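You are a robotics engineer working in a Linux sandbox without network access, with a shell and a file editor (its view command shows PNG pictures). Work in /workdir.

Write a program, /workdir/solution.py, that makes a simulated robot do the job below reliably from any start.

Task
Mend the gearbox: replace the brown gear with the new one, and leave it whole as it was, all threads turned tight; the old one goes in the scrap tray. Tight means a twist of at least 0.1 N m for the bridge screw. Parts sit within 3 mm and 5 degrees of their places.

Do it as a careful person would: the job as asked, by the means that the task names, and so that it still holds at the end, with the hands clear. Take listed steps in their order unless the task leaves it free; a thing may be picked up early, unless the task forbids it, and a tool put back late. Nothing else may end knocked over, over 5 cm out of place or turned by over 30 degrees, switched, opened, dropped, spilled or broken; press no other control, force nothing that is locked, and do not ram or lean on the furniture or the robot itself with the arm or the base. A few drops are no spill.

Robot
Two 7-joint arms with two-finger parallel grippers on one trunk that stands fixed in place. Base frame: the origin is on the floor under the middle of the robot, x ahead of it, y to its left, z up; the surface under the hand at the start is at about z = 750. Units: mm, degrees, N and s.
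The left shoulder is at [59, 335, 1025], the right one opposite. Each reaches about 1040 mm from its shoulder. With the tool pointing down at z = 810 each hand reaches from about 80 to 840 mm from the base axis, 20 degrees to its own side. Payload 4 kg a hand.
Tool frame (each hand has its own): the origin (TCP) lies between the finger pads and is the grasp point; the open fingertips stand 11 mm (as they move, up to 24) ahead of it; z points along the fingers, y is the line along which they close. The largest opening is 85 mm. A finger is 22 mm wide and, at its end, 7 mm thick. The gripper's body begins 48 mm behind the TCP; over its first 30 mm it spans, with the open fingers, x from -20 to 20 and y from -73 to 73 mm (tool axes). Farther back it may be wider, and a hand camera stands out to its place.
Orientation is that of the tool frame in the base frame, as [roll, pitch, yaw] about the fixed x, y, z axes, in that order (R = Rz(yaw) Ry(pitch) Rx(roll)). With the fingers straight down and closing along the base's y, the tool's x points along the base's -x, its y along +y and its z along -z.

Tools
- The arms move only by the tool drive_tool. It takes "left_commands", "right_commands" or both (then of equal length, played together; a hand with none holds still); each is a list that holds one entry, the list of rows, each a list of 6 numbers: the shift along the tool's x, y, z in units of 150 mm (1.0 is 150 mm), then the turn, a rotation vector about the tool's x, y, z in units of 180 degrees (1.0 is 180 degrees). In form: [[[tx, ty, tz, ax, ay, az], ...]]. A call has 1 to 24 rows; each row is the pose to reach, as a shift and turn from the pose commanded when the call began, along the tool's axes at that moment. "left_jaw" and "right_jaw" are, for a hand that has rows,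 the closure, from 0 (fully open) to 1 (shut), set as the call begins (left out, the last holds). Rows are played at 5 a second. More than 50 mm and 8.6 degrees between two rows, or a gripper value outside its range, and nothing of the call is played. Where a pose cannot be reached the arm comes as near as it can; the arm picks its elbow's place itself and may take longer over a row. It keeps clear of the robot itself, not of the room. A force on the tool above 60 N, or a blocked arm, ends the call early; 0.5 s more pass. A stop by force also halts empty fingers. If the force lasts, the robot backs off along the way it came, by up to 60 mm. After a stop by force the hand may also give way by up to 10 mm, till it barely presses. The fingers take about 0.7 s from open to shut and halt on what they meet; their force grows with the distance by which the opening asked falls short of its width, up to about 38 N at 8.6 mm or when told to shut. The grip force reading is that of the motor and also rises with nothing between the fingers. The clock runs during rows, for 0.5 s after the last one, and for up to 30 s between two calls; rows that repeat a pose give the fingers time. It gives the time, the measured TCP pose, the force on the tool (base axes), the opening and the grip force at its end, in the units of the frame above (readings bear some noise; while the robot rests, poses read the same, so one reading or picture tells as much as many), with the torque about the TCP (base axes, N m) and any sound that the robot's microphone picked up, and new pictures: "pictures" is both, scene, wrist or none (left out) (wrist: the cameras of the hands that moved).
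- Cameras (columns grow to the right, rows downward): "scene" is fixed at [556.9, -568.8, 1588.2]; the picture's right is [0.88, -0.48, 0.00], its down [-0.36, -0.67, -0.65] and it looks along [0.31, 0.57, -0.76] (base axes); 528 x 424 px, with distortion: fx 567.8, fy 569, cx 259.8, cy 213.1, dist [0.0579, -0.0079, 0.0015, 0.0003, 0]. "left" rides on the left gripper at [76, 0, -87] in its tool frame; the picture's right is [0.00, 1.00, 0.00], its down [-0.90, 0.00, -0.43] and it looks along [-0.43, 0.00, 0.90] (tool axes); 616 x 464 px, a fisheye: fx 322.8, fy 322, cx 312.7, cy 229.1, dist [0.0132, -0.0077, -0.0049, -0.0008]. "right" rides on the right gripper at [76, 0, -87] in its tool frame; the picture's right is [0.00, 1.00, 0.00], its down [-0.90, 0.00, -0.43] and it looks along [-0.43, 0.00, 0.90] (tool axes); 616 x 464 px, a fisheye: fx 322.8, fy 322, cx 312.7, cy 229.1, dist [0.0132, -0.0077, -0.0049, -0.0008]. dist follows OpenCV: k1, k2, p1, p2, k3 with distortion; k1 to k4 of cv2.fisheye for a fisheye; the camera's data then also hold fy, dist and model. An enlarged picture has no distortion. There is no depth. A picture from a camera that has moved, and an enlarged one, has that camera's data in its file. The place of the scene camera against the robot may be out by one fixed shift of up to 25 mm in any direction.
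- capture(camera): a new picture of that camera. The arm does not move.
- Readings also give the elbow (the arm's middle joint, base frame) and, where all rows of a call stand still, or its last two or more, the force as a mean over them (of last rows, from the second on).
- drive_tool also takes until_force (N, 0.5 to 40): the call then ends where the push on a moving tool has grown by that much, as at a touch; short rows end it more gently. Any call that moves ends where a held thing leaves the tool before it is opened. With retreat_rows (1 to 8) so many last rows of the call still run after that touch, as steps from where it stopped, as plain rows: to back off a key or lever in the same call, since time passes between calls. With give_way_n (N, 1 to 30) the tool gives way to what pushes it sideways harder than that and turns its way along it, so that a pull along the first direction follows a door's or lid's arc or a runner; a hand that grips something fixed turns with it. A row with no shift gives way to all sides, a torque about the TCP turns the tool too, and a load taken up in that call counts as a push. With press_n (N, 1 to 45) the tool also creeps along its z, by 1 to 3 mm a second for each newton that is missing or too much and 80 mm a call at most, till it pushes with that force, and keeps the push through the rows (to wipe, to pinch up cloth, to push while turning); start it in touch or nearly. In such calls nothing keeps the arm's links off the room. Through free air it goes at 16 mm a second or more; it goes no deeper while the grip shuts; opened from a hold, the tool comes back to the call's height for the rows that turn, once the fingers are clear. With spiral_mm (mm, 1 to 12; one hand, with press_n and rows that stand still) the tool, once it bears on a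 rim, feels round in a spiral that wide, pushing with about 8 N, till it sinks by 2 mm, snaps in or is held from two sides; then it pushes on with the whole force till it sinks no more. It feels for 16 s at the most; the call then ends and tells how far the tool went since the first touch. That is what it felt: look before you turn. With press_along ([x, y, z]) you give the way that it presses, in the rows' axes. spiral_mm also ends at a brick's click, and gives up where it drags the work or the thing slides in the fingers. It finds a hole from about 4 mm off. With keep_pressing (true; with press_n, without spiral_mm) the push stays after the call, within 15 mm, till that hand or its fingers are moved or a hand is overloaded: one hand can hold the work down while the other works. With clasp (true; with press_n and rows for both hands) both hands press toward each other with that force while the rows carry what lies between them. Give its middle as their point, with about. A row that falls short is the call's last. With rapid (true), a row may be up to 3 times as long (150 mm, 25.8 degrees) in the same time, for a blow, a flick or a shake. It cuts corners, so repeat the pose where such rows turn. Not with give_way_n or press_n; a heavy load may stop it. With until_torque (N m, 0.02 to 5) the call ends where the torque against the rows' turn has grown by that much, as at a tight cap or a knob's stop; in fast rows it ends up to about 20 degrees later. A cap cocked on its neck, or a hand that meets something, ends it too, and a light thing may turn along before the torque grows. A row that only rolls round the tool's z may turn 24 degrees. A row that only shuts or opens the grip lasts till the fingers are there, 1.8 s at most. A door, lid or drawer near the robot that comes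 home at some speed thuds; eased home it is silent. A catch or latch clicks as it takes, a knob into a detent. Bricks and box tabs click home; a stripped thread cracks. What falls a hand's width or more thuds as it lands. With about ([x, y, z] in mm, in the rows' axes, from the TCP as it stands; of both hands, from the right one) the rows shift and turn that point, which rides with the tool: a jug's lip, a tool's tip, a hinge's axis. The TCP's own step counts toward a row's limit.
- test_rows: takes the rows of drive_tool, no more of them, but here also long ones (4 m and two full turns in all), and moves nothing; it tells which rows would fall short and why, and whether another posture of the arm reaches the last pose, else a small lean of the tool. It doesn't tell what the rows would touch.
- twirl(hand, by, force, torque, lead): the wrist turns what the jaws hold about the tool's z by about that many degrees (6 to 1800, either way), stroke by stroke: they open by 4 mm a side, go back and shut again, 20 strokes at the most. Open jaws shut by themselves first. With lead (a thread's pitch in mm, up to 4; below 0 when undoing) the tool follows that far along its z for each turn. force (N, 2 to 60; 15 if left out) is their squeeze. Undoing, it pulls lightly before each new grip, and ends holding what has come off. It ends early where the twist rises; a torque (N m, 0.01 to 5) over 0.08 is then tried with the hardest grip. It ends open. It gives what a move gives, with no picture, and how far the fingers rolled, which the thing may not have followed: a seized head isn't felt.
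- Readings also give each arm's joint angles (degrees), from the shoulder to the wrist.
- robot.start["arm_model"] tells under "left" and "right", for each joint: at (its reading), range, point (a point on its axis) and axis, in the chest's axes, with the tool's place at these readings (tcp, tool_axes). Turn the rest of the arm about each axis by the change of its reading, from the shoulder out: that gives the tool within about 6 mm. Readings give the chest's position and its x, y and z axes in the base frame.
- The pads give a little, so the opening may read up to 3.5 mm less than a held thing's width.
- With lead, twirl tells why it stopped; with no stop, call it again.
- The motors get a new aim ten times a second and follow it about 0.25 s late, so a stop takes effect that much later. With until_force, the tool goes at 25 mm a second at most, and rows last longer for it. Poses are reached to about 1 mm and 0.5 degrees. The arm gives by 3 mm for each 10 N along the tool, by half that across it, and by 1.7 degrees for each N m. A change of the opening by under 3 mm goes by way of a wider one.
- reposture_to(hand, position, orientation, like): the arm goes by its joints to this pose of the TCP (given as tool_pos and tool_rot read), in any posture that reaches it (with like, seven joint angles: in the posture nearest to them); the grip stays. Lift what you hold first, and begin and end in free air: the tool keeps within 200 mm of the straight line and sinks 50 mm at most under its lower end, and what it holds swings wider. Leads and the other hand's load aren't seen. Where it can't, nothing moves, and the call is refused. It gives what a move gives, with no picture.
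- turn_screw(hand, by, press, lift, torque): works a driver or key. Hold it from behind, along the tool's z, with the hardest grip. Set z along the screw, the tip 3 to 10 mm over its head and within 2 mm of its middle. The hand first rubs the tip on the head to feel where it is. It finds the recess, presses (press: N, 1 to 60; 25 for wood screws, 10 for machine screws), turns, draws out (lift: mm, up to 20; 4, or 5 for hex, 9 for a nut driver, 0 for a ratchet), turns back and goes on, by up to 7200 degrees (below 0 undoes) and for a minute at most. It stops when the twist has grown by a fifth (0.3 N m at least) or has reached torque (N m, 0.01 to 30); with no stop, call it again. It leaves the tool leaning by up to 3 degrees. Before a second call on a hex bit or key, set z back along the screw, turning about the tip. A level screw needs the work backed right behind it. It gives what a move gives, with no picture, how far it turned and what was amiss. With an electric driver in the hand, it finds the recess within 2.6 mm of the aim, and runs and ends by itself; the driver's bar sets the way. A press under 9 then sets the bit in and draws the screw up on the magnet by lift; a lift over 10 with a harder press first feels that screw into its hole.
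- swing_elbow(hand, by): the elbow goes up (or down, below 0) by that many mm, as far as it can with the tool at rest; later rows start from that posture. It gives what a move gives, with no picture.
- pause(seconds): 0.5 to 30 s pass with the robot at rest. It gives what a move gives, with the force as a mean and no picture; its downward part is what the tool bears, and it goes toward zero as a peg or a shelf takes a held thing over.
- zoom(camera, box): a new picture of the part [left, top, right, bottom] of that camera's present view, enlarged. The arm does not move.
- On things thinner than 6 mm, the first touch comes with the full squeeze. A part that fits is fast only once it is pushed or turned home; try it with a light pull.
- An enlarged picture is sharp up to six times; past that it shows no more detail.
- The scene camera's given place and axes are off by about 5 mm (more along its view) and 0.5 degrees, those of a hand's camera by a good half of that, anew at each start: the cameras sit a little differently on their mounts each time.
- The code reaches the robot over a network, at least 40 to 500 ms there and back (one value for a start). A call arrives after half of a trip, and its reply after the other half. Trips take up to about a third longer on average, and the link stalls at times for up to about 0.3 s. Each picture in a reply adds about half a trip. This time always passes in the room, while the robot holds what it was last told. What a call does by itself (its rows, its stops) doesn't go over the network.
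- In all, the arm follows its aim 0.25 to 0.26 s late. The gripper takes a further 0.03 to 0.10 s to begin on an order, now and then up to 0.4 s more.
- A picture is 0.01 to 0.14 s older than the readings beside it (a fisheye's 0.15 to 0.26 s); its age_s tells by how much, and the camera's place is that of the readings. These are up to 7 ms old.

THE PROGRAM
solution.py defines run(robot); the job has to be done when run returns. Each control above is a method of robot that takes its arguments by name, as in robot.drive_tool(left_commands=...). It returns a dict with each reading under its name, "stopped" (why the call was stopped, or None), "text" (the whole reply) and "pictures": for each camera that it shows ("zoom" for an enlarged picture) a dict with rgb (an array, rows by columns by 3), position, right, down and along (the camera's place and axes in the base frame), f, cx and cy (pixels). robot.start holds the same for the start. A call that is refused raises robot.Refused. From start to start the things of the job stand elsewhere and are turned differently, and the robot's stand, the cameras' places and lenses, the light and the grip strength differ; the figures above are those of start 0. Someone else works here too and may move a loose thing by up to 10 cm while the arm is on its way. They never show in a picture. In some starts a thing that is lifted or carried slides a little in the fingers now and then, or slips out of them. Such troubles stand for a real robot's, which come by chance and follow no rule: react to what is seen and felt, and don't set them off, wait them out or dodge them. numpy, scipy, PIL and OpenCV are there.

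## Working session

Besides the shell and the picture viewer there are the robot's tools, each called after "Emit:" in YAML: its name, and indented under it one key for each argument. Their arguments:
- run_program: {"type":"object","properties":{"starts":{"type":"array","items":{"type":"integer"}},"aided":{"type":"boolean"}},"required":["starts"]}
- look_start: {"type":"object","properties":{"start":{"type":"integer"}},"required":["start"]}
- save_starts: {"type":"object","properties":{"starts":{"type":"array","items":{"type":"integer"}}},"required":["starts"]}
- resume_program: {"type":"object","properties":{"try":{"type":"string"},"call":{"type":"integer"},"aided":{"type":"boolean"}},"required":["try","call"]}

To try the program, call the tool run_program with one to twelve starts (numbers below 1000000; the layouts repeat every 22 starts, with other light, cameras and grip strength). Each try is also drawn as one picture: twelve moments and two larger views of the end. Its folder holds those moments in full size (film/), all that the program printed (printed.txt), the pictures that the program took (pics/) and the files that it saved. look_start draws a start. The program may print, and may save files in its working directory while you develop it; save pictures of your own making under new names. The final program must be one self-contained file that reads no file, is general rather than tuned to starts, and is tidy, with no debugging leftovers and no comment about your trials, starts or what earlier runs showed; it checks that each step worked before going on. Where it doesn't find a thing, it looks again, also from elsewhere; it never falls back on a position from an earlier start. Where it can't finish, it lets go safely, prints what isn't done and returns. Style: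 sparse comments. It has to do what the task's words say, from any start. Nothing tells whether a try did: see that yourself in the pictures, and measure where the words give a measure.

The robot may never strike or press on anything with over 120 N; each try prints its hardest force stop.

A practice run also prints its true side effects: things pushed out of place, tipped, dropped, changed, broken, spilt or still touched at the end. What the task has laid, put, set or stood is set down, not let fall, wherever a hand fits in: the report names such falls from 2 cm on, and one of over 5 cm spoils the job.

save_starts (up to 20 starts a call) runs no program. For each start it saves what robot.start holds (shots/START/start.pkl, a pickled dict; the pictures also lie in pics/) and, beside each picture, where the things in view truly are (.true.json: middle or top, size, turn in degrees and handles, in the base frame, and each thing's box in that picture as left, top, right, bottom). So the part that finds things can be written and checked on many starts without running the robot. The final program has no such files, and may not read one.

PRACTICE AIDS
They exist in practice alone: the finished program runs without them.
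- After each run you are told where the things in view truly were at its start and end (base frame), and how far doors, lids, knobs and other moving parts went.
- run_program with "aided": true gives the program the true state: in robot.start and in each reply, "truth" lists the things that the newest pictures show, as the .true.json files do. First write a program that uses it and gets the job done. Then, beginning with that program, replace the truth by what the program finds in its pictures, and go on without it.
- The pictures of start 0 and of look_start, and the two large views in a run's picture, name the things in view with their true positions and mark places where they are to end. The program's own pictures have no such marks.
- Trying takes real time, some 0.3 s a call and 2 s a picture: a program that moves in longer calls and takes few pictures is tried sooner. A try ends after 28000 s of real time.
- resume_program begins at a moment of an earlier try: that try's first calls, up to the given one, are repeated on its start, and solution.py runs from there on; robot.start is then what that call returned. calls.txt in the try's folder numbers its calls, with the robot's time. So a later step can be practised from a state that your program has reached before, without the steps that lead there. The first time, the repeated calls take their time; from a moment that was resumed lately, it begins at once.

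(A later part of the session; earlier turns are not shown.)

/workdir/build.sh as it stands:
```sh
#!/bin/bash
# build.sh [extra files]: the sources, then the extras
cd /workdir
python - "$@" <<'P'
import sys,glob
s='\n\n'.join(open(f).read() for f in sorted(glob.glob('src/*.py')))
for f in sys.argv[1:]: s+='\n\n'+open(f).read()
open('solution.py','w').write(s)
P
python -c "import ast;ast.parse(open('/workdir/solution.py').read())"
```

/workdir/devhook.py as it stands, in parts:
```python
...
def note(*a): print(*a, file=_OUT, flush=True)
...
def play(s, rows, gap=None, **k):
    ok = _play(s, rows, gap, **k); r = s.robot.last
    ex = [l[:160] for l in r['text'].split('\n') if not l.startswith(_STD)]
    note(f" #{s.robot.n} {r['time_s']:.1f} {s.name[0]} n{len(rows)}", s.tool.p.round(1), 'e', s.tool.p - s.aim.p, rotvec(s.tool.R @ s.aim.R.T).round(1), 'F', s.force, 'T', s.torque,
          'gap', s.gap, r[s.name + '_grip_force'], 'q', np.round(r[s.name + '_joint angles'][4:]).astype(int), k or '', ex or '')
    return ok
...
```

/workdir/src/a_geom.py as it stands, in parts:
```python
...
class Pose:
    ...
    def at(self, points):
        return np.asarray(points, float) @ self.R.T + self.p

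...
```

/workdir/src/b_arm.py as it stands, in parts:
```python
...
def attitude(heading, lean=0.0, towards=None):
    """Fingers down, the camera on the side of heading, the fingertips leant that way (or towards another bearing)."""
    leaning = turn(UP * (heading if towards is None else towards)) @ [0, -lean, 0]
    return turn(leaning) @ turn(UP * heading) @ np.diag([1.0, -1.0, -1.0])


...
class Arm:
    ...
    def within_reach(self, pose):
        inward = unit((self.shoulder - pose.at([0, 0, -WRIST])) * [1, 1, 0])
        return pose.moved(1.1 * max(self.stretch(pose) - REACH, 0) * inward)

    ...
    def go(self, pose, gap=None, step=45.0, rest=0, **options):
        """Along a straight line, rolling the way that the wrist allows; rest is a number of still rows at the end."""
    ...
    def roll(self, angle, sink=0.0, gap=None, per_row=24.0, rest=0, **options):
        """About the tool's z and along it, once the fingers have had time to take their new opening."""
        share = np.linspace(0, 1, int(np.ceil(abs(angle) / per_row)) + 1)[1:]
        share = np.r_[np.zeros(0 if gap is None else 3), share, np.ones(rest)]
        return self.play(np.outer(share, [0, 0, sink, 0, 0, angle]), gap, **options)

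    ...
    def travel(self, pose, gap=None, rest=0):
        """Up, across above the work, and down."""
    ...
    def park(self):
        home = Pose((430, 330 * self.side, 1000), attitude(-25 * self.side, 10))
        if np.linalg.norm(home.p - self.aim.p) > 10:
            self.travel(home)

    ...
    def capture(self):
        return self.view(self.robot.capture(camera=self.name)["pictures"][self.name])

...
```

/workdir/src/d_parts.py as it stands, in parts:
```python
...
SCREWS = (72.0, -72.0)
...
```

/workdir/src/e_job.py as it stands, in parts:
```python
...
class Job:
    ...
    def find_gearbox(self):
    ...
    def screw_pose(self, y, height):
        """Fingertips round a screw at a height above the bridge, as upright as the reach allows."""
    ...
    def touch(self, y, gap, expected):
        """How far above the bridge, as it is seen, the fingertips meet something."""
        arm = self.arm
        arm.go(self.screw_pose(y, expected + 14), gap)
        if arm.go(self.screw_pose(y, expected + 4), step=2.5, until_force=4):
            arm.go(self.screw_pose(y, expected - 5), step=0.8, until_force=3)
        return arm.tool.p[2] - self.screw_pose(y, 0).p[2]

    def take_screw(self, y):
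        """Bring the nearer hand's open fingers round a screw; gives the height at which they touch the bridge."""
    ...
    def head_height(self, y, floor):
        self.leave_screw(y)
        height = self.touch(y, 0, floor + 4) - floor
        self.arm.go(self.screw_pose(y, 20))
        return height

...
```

```bash
cd /workdir && for s in 3 8; do echo == $s; sed -n '/target z/,$p' runs/017_start$s/log.txt | cut -c1-250; done; echo; sed -n '/target z/,$p' runs/017_start4/log.txt | head -3;  sed -n '/target z/,$p' runs/017_start9/log.txt | head -5
```

```text
== 3
q [29.4 41.4 -5.9 43.4  4.4 95.1 -3.9] target z axis [ 0.87  0.49 -0.  ] [ 0. -0.  1.]
REPOSE [] [3.5, 40.0, -35.0, 132.4, -2.3, -77.6, 22.2]
50.9 [0.45 0.02 0.19] 33.2
 #21 54.1 r n13 [ 594.4  -16.  1021.2] e [ 0.11  0.   -0.17] [-0.1  0.1 -0. ] F [ 0.8 -0.6 -1.2] T [0.04 0.02 0.01] gap 33.2 38.8 q [ -81 -102   40]  
SCENE 6 [([696.0, 50.0, 844.0], -90.0, 0), ([696.0, -94.0, 844.0], -90.0, 0), ([602.0, -21.0, 976.0], 146.0, 87)]
 #23 57.5 r n13 [ 594.6  -29.1 1021.8] e [-0.12  0.02  0.32] [-0.2  0.  -0.3] F [ 0.4  0.2 -0.1] T [0.01 0.01 0.03] gap 33.2 38.6 q [  0 -86   6]  
SCENE 7 [([696.0, 50.0, 844.0], -90.0, 0), ([696.0, -94.0, 844.0], -90.0, 0), ([603.0, -24.0, 976.0], -153.0, 87)]
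 #25 59.4 r n6 [ 682.7   48.2 1020.6] e [-0.33  1.16  0.16] [ 0.2 -0.1 -0. ] F [ 0.  -0.3 -1.4] T [ 0.02 -0.02 -0.01] gap 33.2 39.0 q [-35 -74  21]  
 #26 60.6 r n3 [ 682.7   48.1 1005.7] e [-0.33  1.07  0.24] [ 0.2 -0.1 -0. ] F [-0.7  0.6 -0.6] T [-0.02  0.05  0.02] gap 33.2 38.5 q [-35 -75  20]  
SCENE 8 [([696.0, 50.0, 844.0], -90.0, 0), ([696.0, -94.0, 844.0], -90.0, 0), ([692.0, 50.0, 960.0], 180.0, 87)]
psi 74
 #28 65.1 r n18 [ 699.8   37.  1005.8] e [-0.02 -0.28  0.32] [-0.1 -0.  -0.1] F [-0.9 -0.2 -1.1] T [-0.03  0.01 -0.01] gap 33.2 39.0 q [ 96 -98 -76]  
 #29 68.5 r n15 [700.3  37.4 999. ] e [0.47 0.05 0.01] [-0.1 -0.1 -0. ] F [-0.1 -0.4  1. ] T [0.06 0.07 0.08] gap 33.2 38.7 q [ 96 -98 -76] {'until_force': 4} ["stopped in row 14 (right hand): the force on the tool changed by as much as was asked; th
touch -1.4054931012046836
 #30 69.9 r n4 [699.5  37.8 998.7] e [0. 0. 0.] [0. 0. 0.] F [-0.4  0.5  7.2] T [0.04 0.24 0.14] gap 33.2 38.8 q [ 95 -98 -75] {'press_n': 10, 'press_along': [-0.9999983743903071, 0.0018031130677939927, 9.373206539400414e-08]} 
 #31 72.1 r n8 [693.8  37.5 997.6] e [0. 0. 0.] [0. 0. 0.] F [-0.7  0.3  7.9] T [-0.09  0.17  0.11] gap 33.2 38.6 q [ 83 -77 -43] {'press_n': 10, 'press_along': [-0.9999983743903071, 0.0018031130677939927, 9.373206539400414e-08], 'until_torque': 0.22
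z -2.805493101204661 psi 50.45252134360776
 #32 74.3 r n8 [689.2  39.9 997.4] e [0. 0. 0.] [0. 0. 0.] F [-1.3  1.6  8.5] T [0.28 0.25 0.42] gap 33.2 38.5 q [ 50 -66 -15] {'press_n': 10, 'press_along': [-0.9999983743903071, 0.0018031130677939927, 9.373206539400414e-08], 'until_torque': 0.22} 
z -3.0054931012047064 psi 26.952336305484266
 #33 76.6 r n8 [685.1  42.5 997.3] e [0. 0. 0.] [0. 0. 0.] F [-0.8  1.7  0. ] T [0.06 0.04 0.02] gap 33.2 38.8 q [ 14 -70   4] {'press_n': 10, 'press_along': [-0.9999983743903071, 0.0018031130677939927, 9.373206539400414e-08], 'until_torque': 0.22} [
z -3.105493101204729 psi 7.1528552027054175
 #34 78.0 r n4 [ 685.6   41.7 1020.4] e [-0.16  0.2  -0.  ] [ 0.1  0.1 -0.1] F [ 0.  -0.6 -1.6] T [ 0.   -0.03 -0.01] gap 33.2 38.9 q [ 13 -67   3]  
 #35 80.0 r n7 [ 683.7   45.9 1019.6] e [ 0.6  -0.89 -0.81] [ 0.1 -0.2 -0. ] F [ 0.1  0.  -0.1] T [ 0.01  0.03 -0.02] gap 33.2 39.1 q [-34 -74  22]  
SCENE 9 [([696.0, 50.0, 844.0], -128.0, 0), ([696.0, -94.0, 844.0], -90.0, 0), ([694.0, 47.0, 975.0], -158.0, 88)]
 #37 82.2 r n7 [ 683.1  -96.5 1019.8] e [ 0.22 -1.08 -0.39] [ 0.1  0.  -0.1] F [ 0.2  0.6 -1.1] T [0.   0.01 0.  ] gap 33.2 39.3 q [-36 -81  16]  
 #38 83.3 r n3 [ 683.2  -96.7 1006.2] e [ 0.31 -1.34  0.57] [ 0.1  0.1 -0.1] F [-1.3  0.4 -2. ] T [0.05 0.   0.  ] gap 33.2 38.9 q [-36 -82  14]  
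SCENE 10 [([696.0, 50.0, 844.0], -128.0, 0), ([696.0, -94.0, 844.0], -90.0, 0), ([693.0, -97.0, 961.0], -172.0, 87)]
psi 84
 #40 88.2 r n20 [ 700.3 -106.  1005. ] e [ 0.43  0.52 -0.31] [-0.1 -0.2 -0. ] F [-0.2 -0.3 -1.7] T [-0.01 -0.02  0.  ] gap 33.2 38.5 q [  95 -110  -74]  
 #41 91.0 r n15 [ 700.2 -106.4 1000.2] e [ 0.47  0.29 -0.  ] [ 0.  -0.3 -0. ] F [ 0.  -0.6  0.8] T [ 0.   -0.02  0.  ] gap 33.2 38.9 q [  95 -110  -74] {'until_force': 4} ["stopped in row 11 (right hand): the force on the tool changed by as much as w
touch -0.20549310120463815
 #42 92.5 r n4 [ 700.  -106.9 1000.2] e [0. 0. 0.] [0. 0. 0.] F [ 0.4 -0.6  8.9] T [ 0.1  -0.02  0.01] gap 33.2 38.8 q [  95 -110  -74] {'press_n': 10, 'press_along': [-0.9999983743903073, 0.0018031130677940062, 9.373206537453958e-08]} 
 #43 94.6 r n8 [ 694.7 -105.4 1000.1] e [0. 0. 0.] [0. 0. 0.] F [-0.5  0.2  8.7] T [ 0.13 -0.06  0.05] gap 33.2 38.6 q [ 88 -90 -44] {'press_n': 10, 'press_along': [-0.9999983743903073, 0.0018031130677940062, 9.373206537453958e-08], 'until_torque': 0
z -0.3054931012046609 psi 60.35755699942351
 #44 96.8 r n8 [ 689.  -105.9 1000.1] e [0. 0. 0.] [0. 0. 0.] F [0.2 0.6 7.3] T [ 0.08 -0.14 -0.01] gap 33.2 39.1 q [ 63 -78 -22] {'press_n': 10, 'press_along': [-0.9999983743903073, 0.0018031130677940062, 9.373206537453958e-08], 'until_torque': 0.22
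z -0.3054931012046609 psi 36.056659416220214
 #45 99.0 r n8 [ 685.3 -102.4  999.8] e [0. 0. 0.] [0. 0. 0.] F [ 0.1 -0.4 10.4] T [ 0.03 -0.12  0.04] gap 33.2 39.2 q [ 24 -78  -1] {'press_n': 10, 'press_along': [-0.9999983743903073, 0.0018031130677940062, 9.373206537453958e-08], 'until_torque': 0
z -0.6054931012047291 psi 12.056672559920845
 #46 101.2 r n8 [683.3 -96.2 999.8] e [0. 0. 0.] [0. 0. 0.] F [-0.5  1.3  9.8] T [ 0.21 -0.1   0.03] gap 33.2 38.6 q [-21 -84  12] {'press_n': 10, 'press_along': [-0.9999983743903073, 0.0018031130677940062, 9.373206537453958e-08], 'until_torque': 0.2
z -0.6054931012047291 psi -11.943880540662938
 #47 103.4 r n8 [683.5 -90.  999.6] e [0. 0. 0.] [0. 0. 0.] F [1.2 1.  9.5] T [ 0.12 -0.19 -0.09] gap 33.2 39.5 q [-58 -88  26] {'press_n': 10, 'press_along': [-0.9999983743903073, 0.0018031130677940062, 9.373206537453958e-08], 'until_torque': 0.22} 
z -0.8054931012046609 psi -35.943854669141714
 #48 105.6 r n8 [684.9 -87.4 999.1] e [0. 0. 0.] [0. 0. 0.] F [1.5 1.8 9.4] T [ 0.03 -0.18 -0.07] gap 32.5 39.1 q [-79 -98  44] {'press_n': 10, 'press_along': [-0.9999983743903073, 0.0018031130677940062, 9.373206537453958e-08], 'until_torque': 0.22} 
z -1.3054931012046609 psi -59.84280347143046
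 #49 107.0 r n4 [ 685.1  -86.9 1010.9] e [0. 0. 0.] [0. 0. 0.] F [ 0.5 -0.8 -1.1] T [0.   0.01 0.01] gap 32.5 38.5 q [-80 -97  46]  
 #50 109.4 r n9 [ 682.6  -95.5 1021.2] e [-0.08 -0.33  0.4 ] [ 0.   0.1 -0.1] F [ 0.3 -0.4 -0.7] T [ 0.02 -0.01  0.  ] gap 32.5 39.2 q [-36 -81  17]  
SCENE 11 [([696.0, 50.0, 844.0], -128.0, 0), ([696.0, -94.0, 844.0], -90.0, 0), ([692.0, -94.0, 977.0], 145.0, 87)]
 #52 111.8 r n8 [ 593.3  -15.2 1022.2] e [-0.63  0.52  0.52] [-0.2 -0.   0.2] F [-0.2  0.3 -0.3] T [-0.01  0.    0.02] gap 32.5 38.7 q [ -81 -102   40]  
SCENE 12 [([696.0, 50.0, 844.0], -128.0, 0), ([696.0, -94.0, 844.0], -90.0, 0), ([603.0, -19.0, 978.0], 114.0, 88)]
 #54 115.1 r n13 [ 594.4  -28.5 1021.2] e [-0.25  0.45 -0.15] [ 0.   0.1 -0.3] F [-0.3  0.6 -0.7] T [-0.03  0.03 -0.02] gap 32.5 39.1 q [  0 -86   6]  
SCENE 13 [([696.0, 50.0, 844.0], -128.0, 0), ([696.0, -94.0, 844.0], -90.0, 0), ([602.0, -22.0, 977.0], 171.0, 87)]
 #56 116.7 r n4 [ 594.5  -30.2 1066.1] e [-0.19 -0.82 -0.23] [ 0.2 -0.   0.1] F [ 0.2  0.  -1.1] T [-0.03  0.04 -0.01] gap 32.5 39.0 q [  0 -78   5]  
REPOSE [] [29.3, 41.6, -5.0, 43.1, 3.1, 95.3, -3.4]
126.2 [-0.27  0.34  0.1 ] 32.5
 #58 128.6 r n9 [ 622.5 -166.7  911.1] e [ 0.23 -1.33  0.86] [-0.   0.   0.2] F [ 0.1 -0.6  0. ] T [ 0.04 -0.02  0.  ] gap 32.5 39.7 q [11 69 68]  
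 #59 129.8 r n3 [ 622.2 -164.3  810.5] e [0.   0.56 0.48] [ 0.  -0.1  0.2] F [ 0.3  0.  -0.4] T [ 0.02  0.02 -0.03] gap 32.5 38.9 q [13 56 66]  
 #60 131.6 r n6 [ 621.4 -164.7  789.7] e [-0.64  0.24 -0.16] [-0.1  0.1  0.2] F [ 0.7  0.2 -1.6] T [0.02 0.   0.01] gap 32.5 39.0 q [13 53 66] {'until_force': 5} 
 #61 133.3 r n13 [ 621.7 -164.4  786.3] e [-0.39  0.56 -0.01] [-0.1 -0.   0.2] F [ 0.6 -1.  -0.2] T [ 0.04  0.01 -0.01] gap 32.5 38.8 q [14 53 66] {'until_force': 3} ["stopped in row 6 (right hand): the force on the tool changed by as much as was ask
 #62 134.5 r n2 [ 621.7 -164.4  786.3] e [-0.39  0.56 -0.01] [-0.1 -0.   0.2] F [ 1.3  0.3 -0.1] T [ 0.   -0.01  0.02] gap 41.5 0.1 q [14 53 66]  
 #63 135.3 r n1 [ 623.1 -165.7  820.2] e [ 0.45 -0.33 -0.49] [-0. -0.  0.] F [ 0.5 -0.4 -0.5] T [-0.01 -0.01 -0.02] gap 41.5 0.0 q [13 57 66]  
 #64 136.3 r n2 [ 620.8 -166.6  908.8] e [-1.16 -0.77 -0.75] [-0.  -0.   0.1] F [ 0.4 -0.5 -0.7] T [ 0.01 -0.01  0.  ] gap 41.5 0.1 q [11 68 67]  
 #65 138.8 r n9 [ 429.4 -328.8 1002.3] e [-0.42  0.85  1.63] [-0.  -0.2 -0.2] F [ 0.4  0.4 -0.5] T [ 0.04  0.03 -0.04] gap 41.5 0.1 q [-5 55 31]  
== 8
q [34.5 33.6  1.9 57.4 -0.9 89.2 -1.7] target z axis [ 0.85 -0.52 -0.  ] [ 0. -0.  1.]
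REPOSE [] [-6.0, 46.3, -52.5, 140.3, -3.7, -85.5, 35.5]
62.6 [0.27 0.27 0.04] 33.1
 #28 66.0 l n13 [ 556.6   40.  1022.6] e [ 0.37 -0.41  0.11] [ 0.1 -0.   0.1] F [-0.3 -0.1 -0.8] T [0.01 0.   0.  ] gap 33.1 22.5 q [121 -58 -44]  
SCENE 9 [([646.0, 100.0, 844.0], -90.0, 0), ([646.0, -44.0, 844.0], -90.0, 0), ([555.0, 31.0, 976.0], 103.0, 87)]
 #30 69.7 l n13 [ 545.3   34.3 1022.4] e [-0.11 -0.27 -0.05] [-0.  -0.2 -0.1] F [-0.6  0.  -1.2] T [-0.02  0.    0.01] gap 33.1 22.5 q [  2 -94  42]  
SCENE 10 [([646.0, 100.0, 844.0], -90.0, 0), ([646.0, -44.0, 844.0], -90.0, 0), ([553.0, 29.0, 976.0], 164.0, 87)]
 #32 71.6 l n6 [ 637.6  108.7 1020.1] e [ 0.53  0.69 -0.55] [ 0.  -0.1 -0. ] F [ 0.2  0.  -1.3] T [ 0.    0.01 -0.01] gap 33.1 22.8 q [ 37 -58  26]  
 #33 72.7 l n3 [ 637.2  108.7 1005.3] e [ 0.21  0.69 -0.39] [ 0.  -0.1 -0.1] F [-0.3 -0.1 -1.1] T [0.01 0.03 0.03] gap 33.1 22.0 q [ 38 -59  27]  
SCENE 11 [([646.0, 100.0, 844.0], -90.0, 0), ([646.0, -44.0, 844.0], -90.0, 0), ([644.0, 102.0, 959.0], 154.0, 87)]
psi 88
 #35 77.7 l n21 [ 641.3   88.2 1006.1] e [ 0.03 -0.29  0.27] [ 0.1 -0.2 -0. ] F [-0.1 -0.2 -0.5] T [ 0.01  0.01 -0.04] gap 33.1 22.6 q [ -92 -116   64]  
 #36 80.5 l n15 [641.   88.5 999.6] e [-0.26 -0.06 -0.01] [0.1 0.4 0.1] F [-0.6  0.9  0.3] T [0.1  0.06 0.  ] gap 33.1 22.4 q [-103 -112   65] {'until_force': 4} ["stopped in row 11 (left hand): the force on the tool changed by as much as was asked; 
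touch -1.1749180617414368
 #37 81.8 l n4 [640.6  88.9 999.3] e [0. 0. 0.] [0. 0. 0.] F [-0.5 -0.1  8.1] T [0.17 0.   0.01] gap 33.1 22.4 q [-103 -112   64] {'press_n': 10, 'press_along': [-0.9999968256472034, 0.0018141471321302383, 0.0017485896317085874]} 
 #38 84.0 l n8 [638.4  91.5 998.2] e [0. 0. 0.] [0. 0. 0.] F [-0.5  0.6  7.7] T [ 0.18 -0.09  0.  ] gap 32.7 23.1 q [-93 -93  41] {'press_n': 10, 'press_along': [-0.9999968256472034, 0.0018141471321302383, 0.0017485896317085874], 'until_torque': 0.22
z -2.574918061741414 psi 64.05673188359583
 #39 86.6 l n8 [634.6  96.  997.8] e [0. 0. 0.] [0. 0. 0.] F [0.2 0.6 9.5] T [0.17 0.   0.1 ] gap 32.7 22.9 q [-69 -82  18] {'press_n': 10, 'press_along': [-0.9999968256472034, 0.0018141471321302383, 0.0017485896317085874], 'until_torque': 0.22} 
z -2.974918061741505 psi 39.45809316174326
 #40 88.8 l n8 [633.5  99.5 996.2] e [0. 0. 0.] [0. 0. 0.] F [0.2 0.  5.6] T [-0.13 -0.14  0.01] gap 32.3 23.1 q [-32 -84  -1] {'press_n': 10, 'press_along': [-0.9999968256472034, 0.0018141471321302383, 0.0017485896317085874], 'until_torque': 0.22} 
z -4.574918061741414 psi 15.856903448607767
 #41 91.0 l n8 [635.2 104.4 996.1] e [0. 0. 0.] [0. 0. 0.] F [-1.2  0.3  0.4] T [ 0.03  0.02 -0.01] gap 32.3 22.8 q [  1 -90  -8] {'press_n': 10, 'press_along': [-0.9999968256472034, 0.0018141471321302383, 0.0017485896317085874], 'until_torque': 0.22
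z -4.674918061741437 psi -0.6433942504272885
 #42 92.3 l n4 [ 634.5  103.9 1020.8] e [-0.14 -0.23  0.01] [-0.1  0.1 -0.2] F [ 0.3 -0.4 -0.7] T [0.01 0.02 0.01] gap 32.3 23.1 q [  2 -86  -8]  
 #43 94.1 l n6 [ 637.1  107.6 1020.8] e [ 0.15 -0.25  0.03] [0.2 0.2 0.3] F [ 0.3  0.3 -1.1] T [ 0.05  0.   -0.03] gap 32.3 23.0 q [ 38 -88 -16]  
SCENE 12 [([646.0, 100.0, 844.0], -104.0, 0), ([646.0, -44.0, 844.0], -90.0, 0), ([644.0, 102.0, 977.0], 132.0, 86)]
 #45 96.2 l n7 [ 638.5  -34.5 1021. ] e [-0.05  0.02  0.15] [-0.   0.   0.1] F [ 0.6  0.1 -1.4] T [-0.01 -0.02 -0.01] gap 32.3 22.7 q [ 36 -79 -19]  
 #46 97.4 l n3 [ 638.2  -34.6 1005.4] e [-0.27 -0.05 -0.27] [-0.   0.   0.1] F [ 0.9  0.1 -0.7] T [ 0.01  0.02 -0.03] gap 32.3 22.9 q [ 36 -81 -17]  
SCENE 13 [([646.0, 100.0, 844.0], -104.0, 0), ([646.0, -44.0, 844.0], -90.0, 0), ([644.0, -42.0, 961.0], 121.0, 87)]
psi 82
 #48 102.3 l n20 [ 637.9  -53.1 1004.9] e [-0.13  0.32 -0.66] [ 0.1 -0.1  0.1] F [ 0.   0.2 -1.1] T [-0.05 -0.01  0.01] gap 32.3 23.4 q [-100 -106   76]  
 #49 106.1 l n15 [637.8 -53.7 996.8] e [-0.27 -0.18  0.  ] [-0.1 -0.3  0.1] F [ 0.6 -0.1 -0.7] T [-0.04 -0.1  -0.02] gap 32.0 23.1 q [-100 -106   76] {'until_force': 4} ["stopped in row 15 (left hand): the force on the tool changed by as much as was 
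touch -3.974918061741505
 #50 107.5 l n4 [638.1 -53.4 996.7] e [0. 0. 0.] [0. 0. 0.] F [-0.2 -0.2  9.8] T [ 0.05 -0.11 -0.01] gap 32.0 23.4 q [-100 -106   75] {'press_n': 10, 'press_along': [-0.9999968256472038, 0.0018141471321302305, 0.0017485896317085744]} 
 #51 109.6 l n8 [635.7 -49.9 996.5] e [0. 0. 0.] [0. 0. 0.] F [ 0.6 -0.7  8.9] T [-0.06 -0.25  0.04] gap 32.0 23.1 q [-89 -85  44] {'press_n': 10, 'press_along': [-0.9999968256472038, 0.0018141471321302305, 0.0017485896317085744], 'until_torque': 0.2
z -4.2749180617414595 psi 57.873805112257294
 #52 111.8 l n8 [633.6 -44.9 995.7] e [0. 0. 0.] [0. 0. 0.] F [ 0.7 -0.7  7.4] T [-0.1  -0.12 -0.07] gap 32.0 22.6 q [-61 -73  19] {'press_n': 10, 'press_along': [-0.9999968256472038, 0.0018141471321302305, 0.0017485896317085744], 'until_torque': 0.2
z -5.074918061741414 psi 33.87378135019727
 #53 114.4 l n8 [634.4 -39.3 995.4] e [0. 0. 0.] [0. 0. 0.] F [0.2 0.  1.1] T [-0.01  0.03  0.07] gap 32.0 23.2 q [-19 -76  -2] {'press_n': 10, 'press_along': [-0.9999968256472038, 0.0018141471321302305, 0.0017485896317085744], 'until_torque': 0.22} 
z -5.374918061741482 psi 10.173711437112381
 #54 115.9 l n4 [ 635.7  -39.4 1021. ] e [0.5  0.09 0.11] [ 0.1 -0.1 -0.2] F [-0.1 -0.1 -1.8] T [-0.01  0.03  0.  ] gap 32.0 22.9 q [-18 -73  -1]  
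 #55 118.1 l n8 [ 638.4  -34.6 1020. ] e [-0.17 -0.07 -0.77] [-0.1 -0.  -0. ] F [ 0.8  0.2 -0.6] T [ 0.   -0.02 -0.04] gap 32.0 23.2 q [ 36 -79 -19]  
SCENE 14 [([647.0, 102.0, 845.0], -105.0, 2), ([645.0, -42.0, 849.0], -106.0, 2), ([644.0, -41.0, 977.0], 117.0, 86)]
 #57 120.6 l n9 [ 555.4   40.5 1023. ] e [-0.48 -0.    0.35] [0.  0.1 0.2] F [ 0.4 -0.1  0.5] T [ 0.01  0.02 -0.05] gap 32.0 23.0 q [  86 -103  -34]  
SCENE 15 [([647.0, 102.0, 845.0], -105.0, 2), ([645.0, -42.0, 849.0], -106.0, 2), ([556.0, 32.0, 980.0], 83.0, 86)]
 #59 124.0 l n13 [ 545.1   34.6 1022.1] e [-0.24 -0.02 -0.26] [ 0.  0. -0.] F [ 0.4 -0.1  0. ] T [-0.01 -0.03 -0.02] gap 32.0 22.7 q [  1 -94  -2]  
SCENE 16 [([647.0, 102.0, 845.0], -105.0, 2), ([645.0, -42.0, 849.0], -106.0, 2), ([553.0, 31.0, 979.0], 139.0, 86)]
 #61 125.5 l n4 [ 544.6   33.8 1067.8] e [-0.63 -0.63  0.26] [ 0.  -0.  -0.1] F [-0.8 -1.3 -0.5] T [0.03 0.03 0.02] gap 32.0 22.9 q [  1 -84  -1]  
REPOSE [] [33.6, 33.4, 0.7, 57.8, -0.6, 88.7, -1.4]
134.9 [ 0.03 -0.19 -0.1 ] 32.0
 #63 139.1 l n17 [ 570.6 -113.5  909.9] e [-0.39  0.62 -0.08] [-0.2  0.  -0.1] F [ 0.5  0.8 -0.9] T [0.05 0.   0.01] gap 32.0 22.6 q [ -18   92 -126]  
 #64 140.4 l n3 [ 571.2 -114.1  810.1] e [0.08 0.16 0.24] [-0.2  0.  -0.1] F [-0.6 -0.2 -1.1] T [ 0.01 -0.02 -0.02] gap 32.0 23.0 q [ -19   78 -124]  
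 #65 142.2 l n6 [ 571.3 -113.7  790. ] e [0.16 0.48 0.16] [-0.2  0.  -0.1] F [ 0.   0.4 -0.2] T [ 0.04 -0.03  0.02] gap 32.0 22.5 q [ -19   76 -124] {'until_force': 5} 
 #66 144.6 l n14 [ 571.1 -114.4  785.2] e [-0.03 -0.18 -0.01] [-0.2  0.  -0.1] F [-0.5  0.1 -0.2] T [0.06 0.01 0.  ] gap 32.0 22.9 q [ -19   76 -124] {'until_force': 3} ["stopped in row 9 (left hand): the force on the tool changed by as much as was a
 #67 145.7 l n2 [ 571.1 -114.4  785.1] e [-0.03 -0.18 -0.11] [ 0.3  0.2 -0.1] F [-0.1 -0.5 -0.6] T [-0.03  0.02  0.01] gap 41.1 0.1 q [ -19   77 -124]  
 #68 146.5 l n1 [ 571.6 -113.6  819.5] e [ 0.21  0.28 -0.32] [ 0.1  0.1 -0. ] F [-0.3 -0.3 -0.5] T [-0.02  0.    0.  ] gap 41.1 0.1 q [ -18   81 -124]  
 #69 148.1 l n3 [ 570.8 -114.   911.5] e [-0.37 -0.08  0.94] [-0.  -0.1 -0. ] F [-0.3 -0.2  0.7] T [-0.02  0.   -0.01] gap 41.1 0.2 q [ -18   93 -126]  
 #70 151.9 l n16 [428.3 328.4 999.6] e [-1.2  -1.13 -0.28] [ 0.  -0.1  0.1] F [ 0.2 -1.1  1.2] T [ 0.   -0.02 -0.02] gap 41.1 0.0 q [-5 55 31]  

q [  8.2  29.2 -42.1  72.4  19.4  85.3 -17.7] target z axis [ 0.86  0.5  -0.  ] [ 0. -0.  1.]
Traceback (most recent call last):
  File "solution.py", line 1141, in run
q [ 34.3  36.8  18.2  53.  -10.8  91.7   4.7] target z axis [ 0.91 -0.42  0.  ] [-0. -0.  1.]
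REPOSE [] [-10.7, 45.8, -49.9, 136.6, -3.5, -82.4, 33.8]
64.5 [-0.22 -0.23  0.34] 33.3
 #29 67.9 l n13 [ 604.1   90.2 1021.8] e [-0.74  0.    0.44] [ 0.1  0.  -0.1] F [-0.8  1.2 -0.9] T [ 0.04  0.   -0.01] gap 33.3 22.1 q [116 -63 -43]  
Traceback (most recent call last):
```

View /workdir/runs/017_start8/film.png

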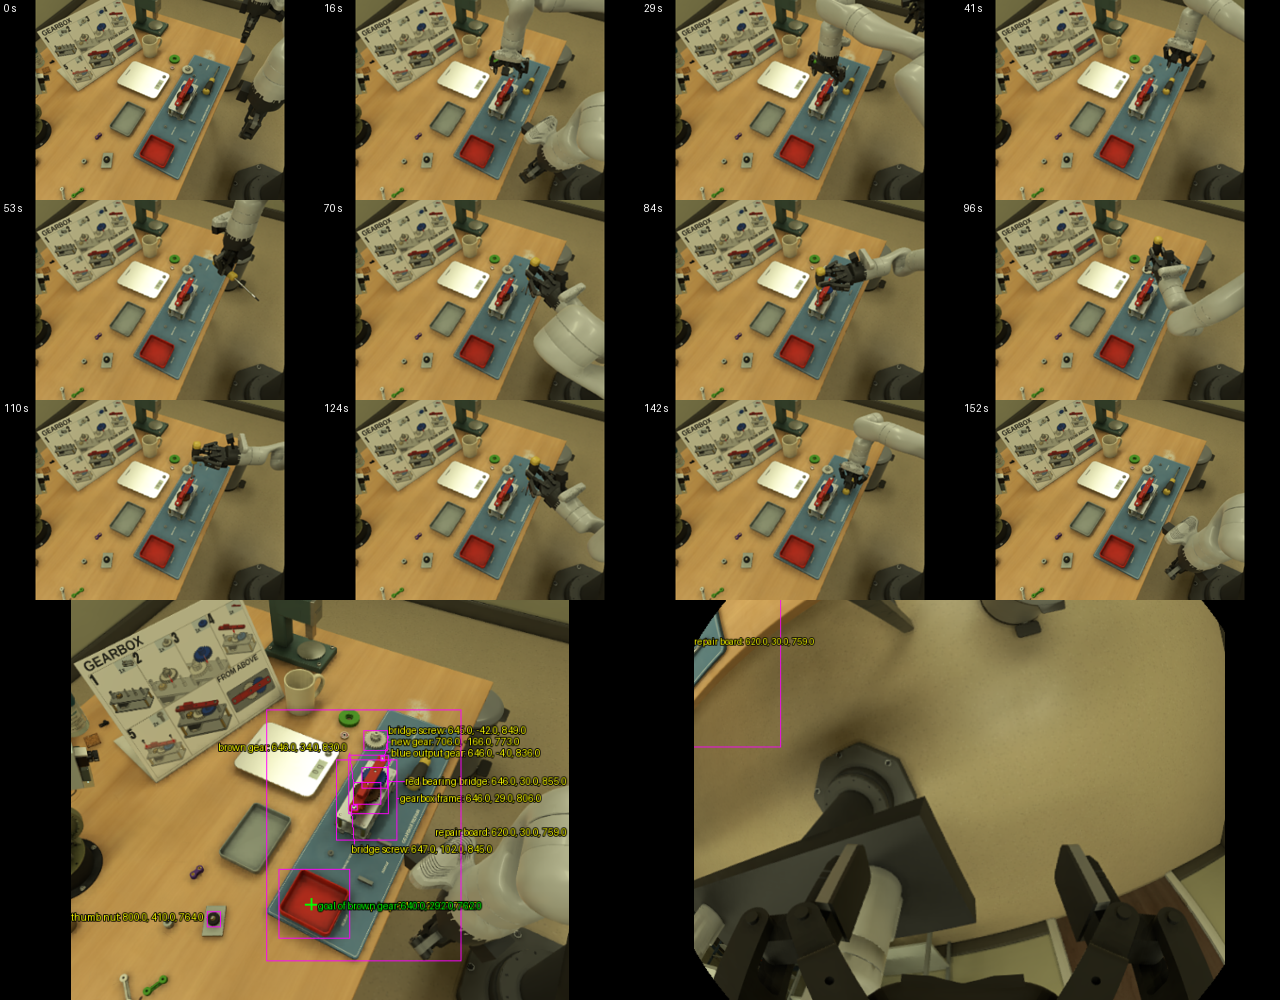

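```bash
cd /workdir && cat > x2.py <<'E'
def _exp(job):
    job.find_gearbox()
    for y, forces in zip(SCREWS, ((15, 30, 45, 45), (45, 45, 30))):
        floor = job.take_screw(y); arm = job.arm; r = arm.robot
        def yaw():
            rep = r.capture(camera='scene'); note('YAW', [(t['centre'], t['yaw']) for t in rep.get('truth') or [] if 'bridge screw' in t['name']])
        note('height', job.head_height(y, floor))
        for f in forces:
            job.touch(y, 0, floor + 4)
            arm.play(np.zeros((6, 6)), press_n=f)
            for k in range(4):
                arm.roll(12, per_row=2, press_n=f, keep_pressing=True)
            arm.go(job.screw_pose(y, 20)); arm.roll(-48)
            arm.travel(arm.within_reach(Pose(arm.box.at([-40, y, 80]), attitude(0))), 85)
            rep = r.capture(camera=arm.name); note('YAW', f, [(t['centre'], t['yaw']) for t in rep.get('truth') or [] if 'bridge screw' in t['name']])
        arm.go(job.screw_pose(y, 40))
    arm.park()
Job.steps = lambda job: [('exp', lambda: _exp(job))]
Job.recover = lambda job: 1 / 0
E
./build.sh devhook.py x2.py
```

```text
(no output)
```

Emit:
run_program:
  starts: [9,4]
  aided: true

```text
start 9: the program ran to its end; ended at 210 s after 138 calls; force stops 0; side effects: none; picture: runs/018_start9/film.png
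truly, at the start (base frame, mm): new gear middle [791.0, -95.0, 770.0], turned 6.0 degrees; blue output gear middle [696.0, 44.0, 832.0], turned 3.0 degrees; red bearing bridge middle [696.0, 78.0, 852.0], turned -90.0 degrees; bridge screw middle [696.0, 150.0, 844.0], turned -90.0 degrees; bridge screw middle [696.0, 6.0, 844.0], turned -90.0 degrees; brown gear middle [696.0, 82.0, 827.0], turned 84.0 degrees; drive scrap top [690.0, 342.0, 762.0], turned -90.0 degrees; scrap tray middle [690.0, 342.0, 770.0], turned -90.0 degrees; yellow cross screwdriver middle [622.0, -110.0, 773.0], turned -90.0 degrees; gearbox frame middle [696.0, 78.0, 803.0], turned -90.0 degrees; repair board middle [670.0, 80.0, 759.0], turned -90.0 degrees; thumb nut middle [850.0, 460.0, 764.0], turned -63.0 degrees; clamp plate middle [850.0, 460.0, 762.0], turned -63.0 degrees
truly, at the end (base frame, mm): new gear middle [792.0, -95.0, 770.0], turned 6.0 degrees; blue output gear middle [697.0, 43.0, 832.0], turned 3.0 degrees; red bearing bridge middle [698.0, 77.0, 852.0], turned -90.0 degrees; bridge screw middle [698.0, 149.0, 844.0], turned -108.0 degrees; bridge screw middle [698.0, 5.0, 844.0], turned -105.0 degrees; brown gear middle [697.0, 81.0, 827.0], turned 83.0 degrees; drive scrap top [692.0, 341.0, 762.0], turned -90.0 degrees; scrap tray middle [692.0, 341.0, 770.0], turned -90.0 degrees; yellow cross screwdriver middle [623.0, -111.0, 773.0], turned -90.0 degrees; gearbox frame middle [698.0, 77.0, 803.0], turned -90.0 degrees; repair board middle [671.0, 79.0, 759.0], turned -90.0 degrees
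truly, parts that move: parts scale tare button slides from 0 (shut) to 2 (open) mm: -0 at the start, -0 to -0 on the way, -0 at the end; tight bore of the green idler wheel slides from 0 (shut) to 5 (open) mm: 0 at the start, 0 to 0 on the way, 0 at the end

start 4: the program ran to its end; ended at 203 s after 138 calls; force stops 0; side effects: none; picture: runs/018_start4/film.png
truly, at the start (base frame, mm): new gear middle [663.0, -268.0, 773.0], turned -57.0 degrees; blue output gear middle [596.0, -106.0, 832.0], turned 3.0 degrees; red bearing bridge middle [596.0, -72.0, 852.0], turned -90.0 degrees; bridge screw middle [596.0, 0.0, 844.0], turned -90.0 degrees; bridge screw middle [596.0, -144.0, 844.0], turned -90.0 degrees; brown gear middle [596.0, -68.0, 827.0], turned 84.0 degrees; drive scrap top [590.0, 192.0, 762.0], turned -90.0 degrees; yellow cross screwdriver middle [522.0, -260.0, 773.0], turned -90.0 degrees; gearbox frame middle [596.0, -72.0, 803.0], turned -90.0 degrees; repair board middle [570.0, -70.0, 759.0], turned -90.0 degrees; scrap tray middle [590.0, 192.0, 770.0], turned -90.0 degrees; ball bearing middle [735.0, -250.0, 753.0], turned -90.0 degrees; tight bore of the green idler wheel middle [750.0, -310.0, 758.0], slid to 0.0 (shut 0.0, open 5.0); green idler wheel middle [750.0, -310.0, 756.0], turned -90.0 degrees; parts scale tare button middle [739.0, -165.0, 769.0], slid to -0.0 (shut 0.0, open 2.0)
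truly, at the end (base frame, mm): new gear middle [664.0, -268.0, 773.0], turned -57.0 degrees; blue output gear middle [597.0, -105.0, 832.0], turned 3.0 degrees; red bearing bridge middle [598.0, -72.0, 852.0], turned -90.0 degrees; bridge screw middle [598.0, 0.0, 844.0], turned -107.0 degrees; bridge screw middle [597.0, -144.0, 844.0], turned -107.0 degrees; brown gear middle [597.0, -67.0, 827.0], turned 83.0 degrees; drive scrap top [591.0, 192.0, 762.0], turned -90.0 degrees; yellow cross screwdriver middle [523.0, -260.0, 773.0], turned -90.0 degrees; scrap tray middle [591.0, 192.0, 770.0], turned -90.0 degrees; gearbox frame middle [598.0, -72.0, 803.0], turned -90.0 degrees; repair board middle [571.0, -70.0, 759.0], turned -90.0 degrees; ball bearing middle [735.0, -250.0, 753.0], turned -90.0 degrees; thumb nut middle [750.0, 310.0, 764.0], turned -63.0 degrees; tight bore of the green idler wheel middle [750.0, -310.0, 758.0], slid to 0.0 (shut 0.0, open 5.0); green idler wheel middle [750.0, -310.0, 756.0], turned -90.0 degrees; clamp plate middle [750.0, 310.0, 762.0], turned -63.0 degrees
truly, parts that move: tight bore of the green idler wheel slides from 0 (shut) to 5 (open) mm: 0 at the start, 0 to 0 on the way, 0 at the end; parts scale tare button slides from 0 (shut) to 2 (open) mm: -0 at the start, -0 to -0 on the way, -0 at the end
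```

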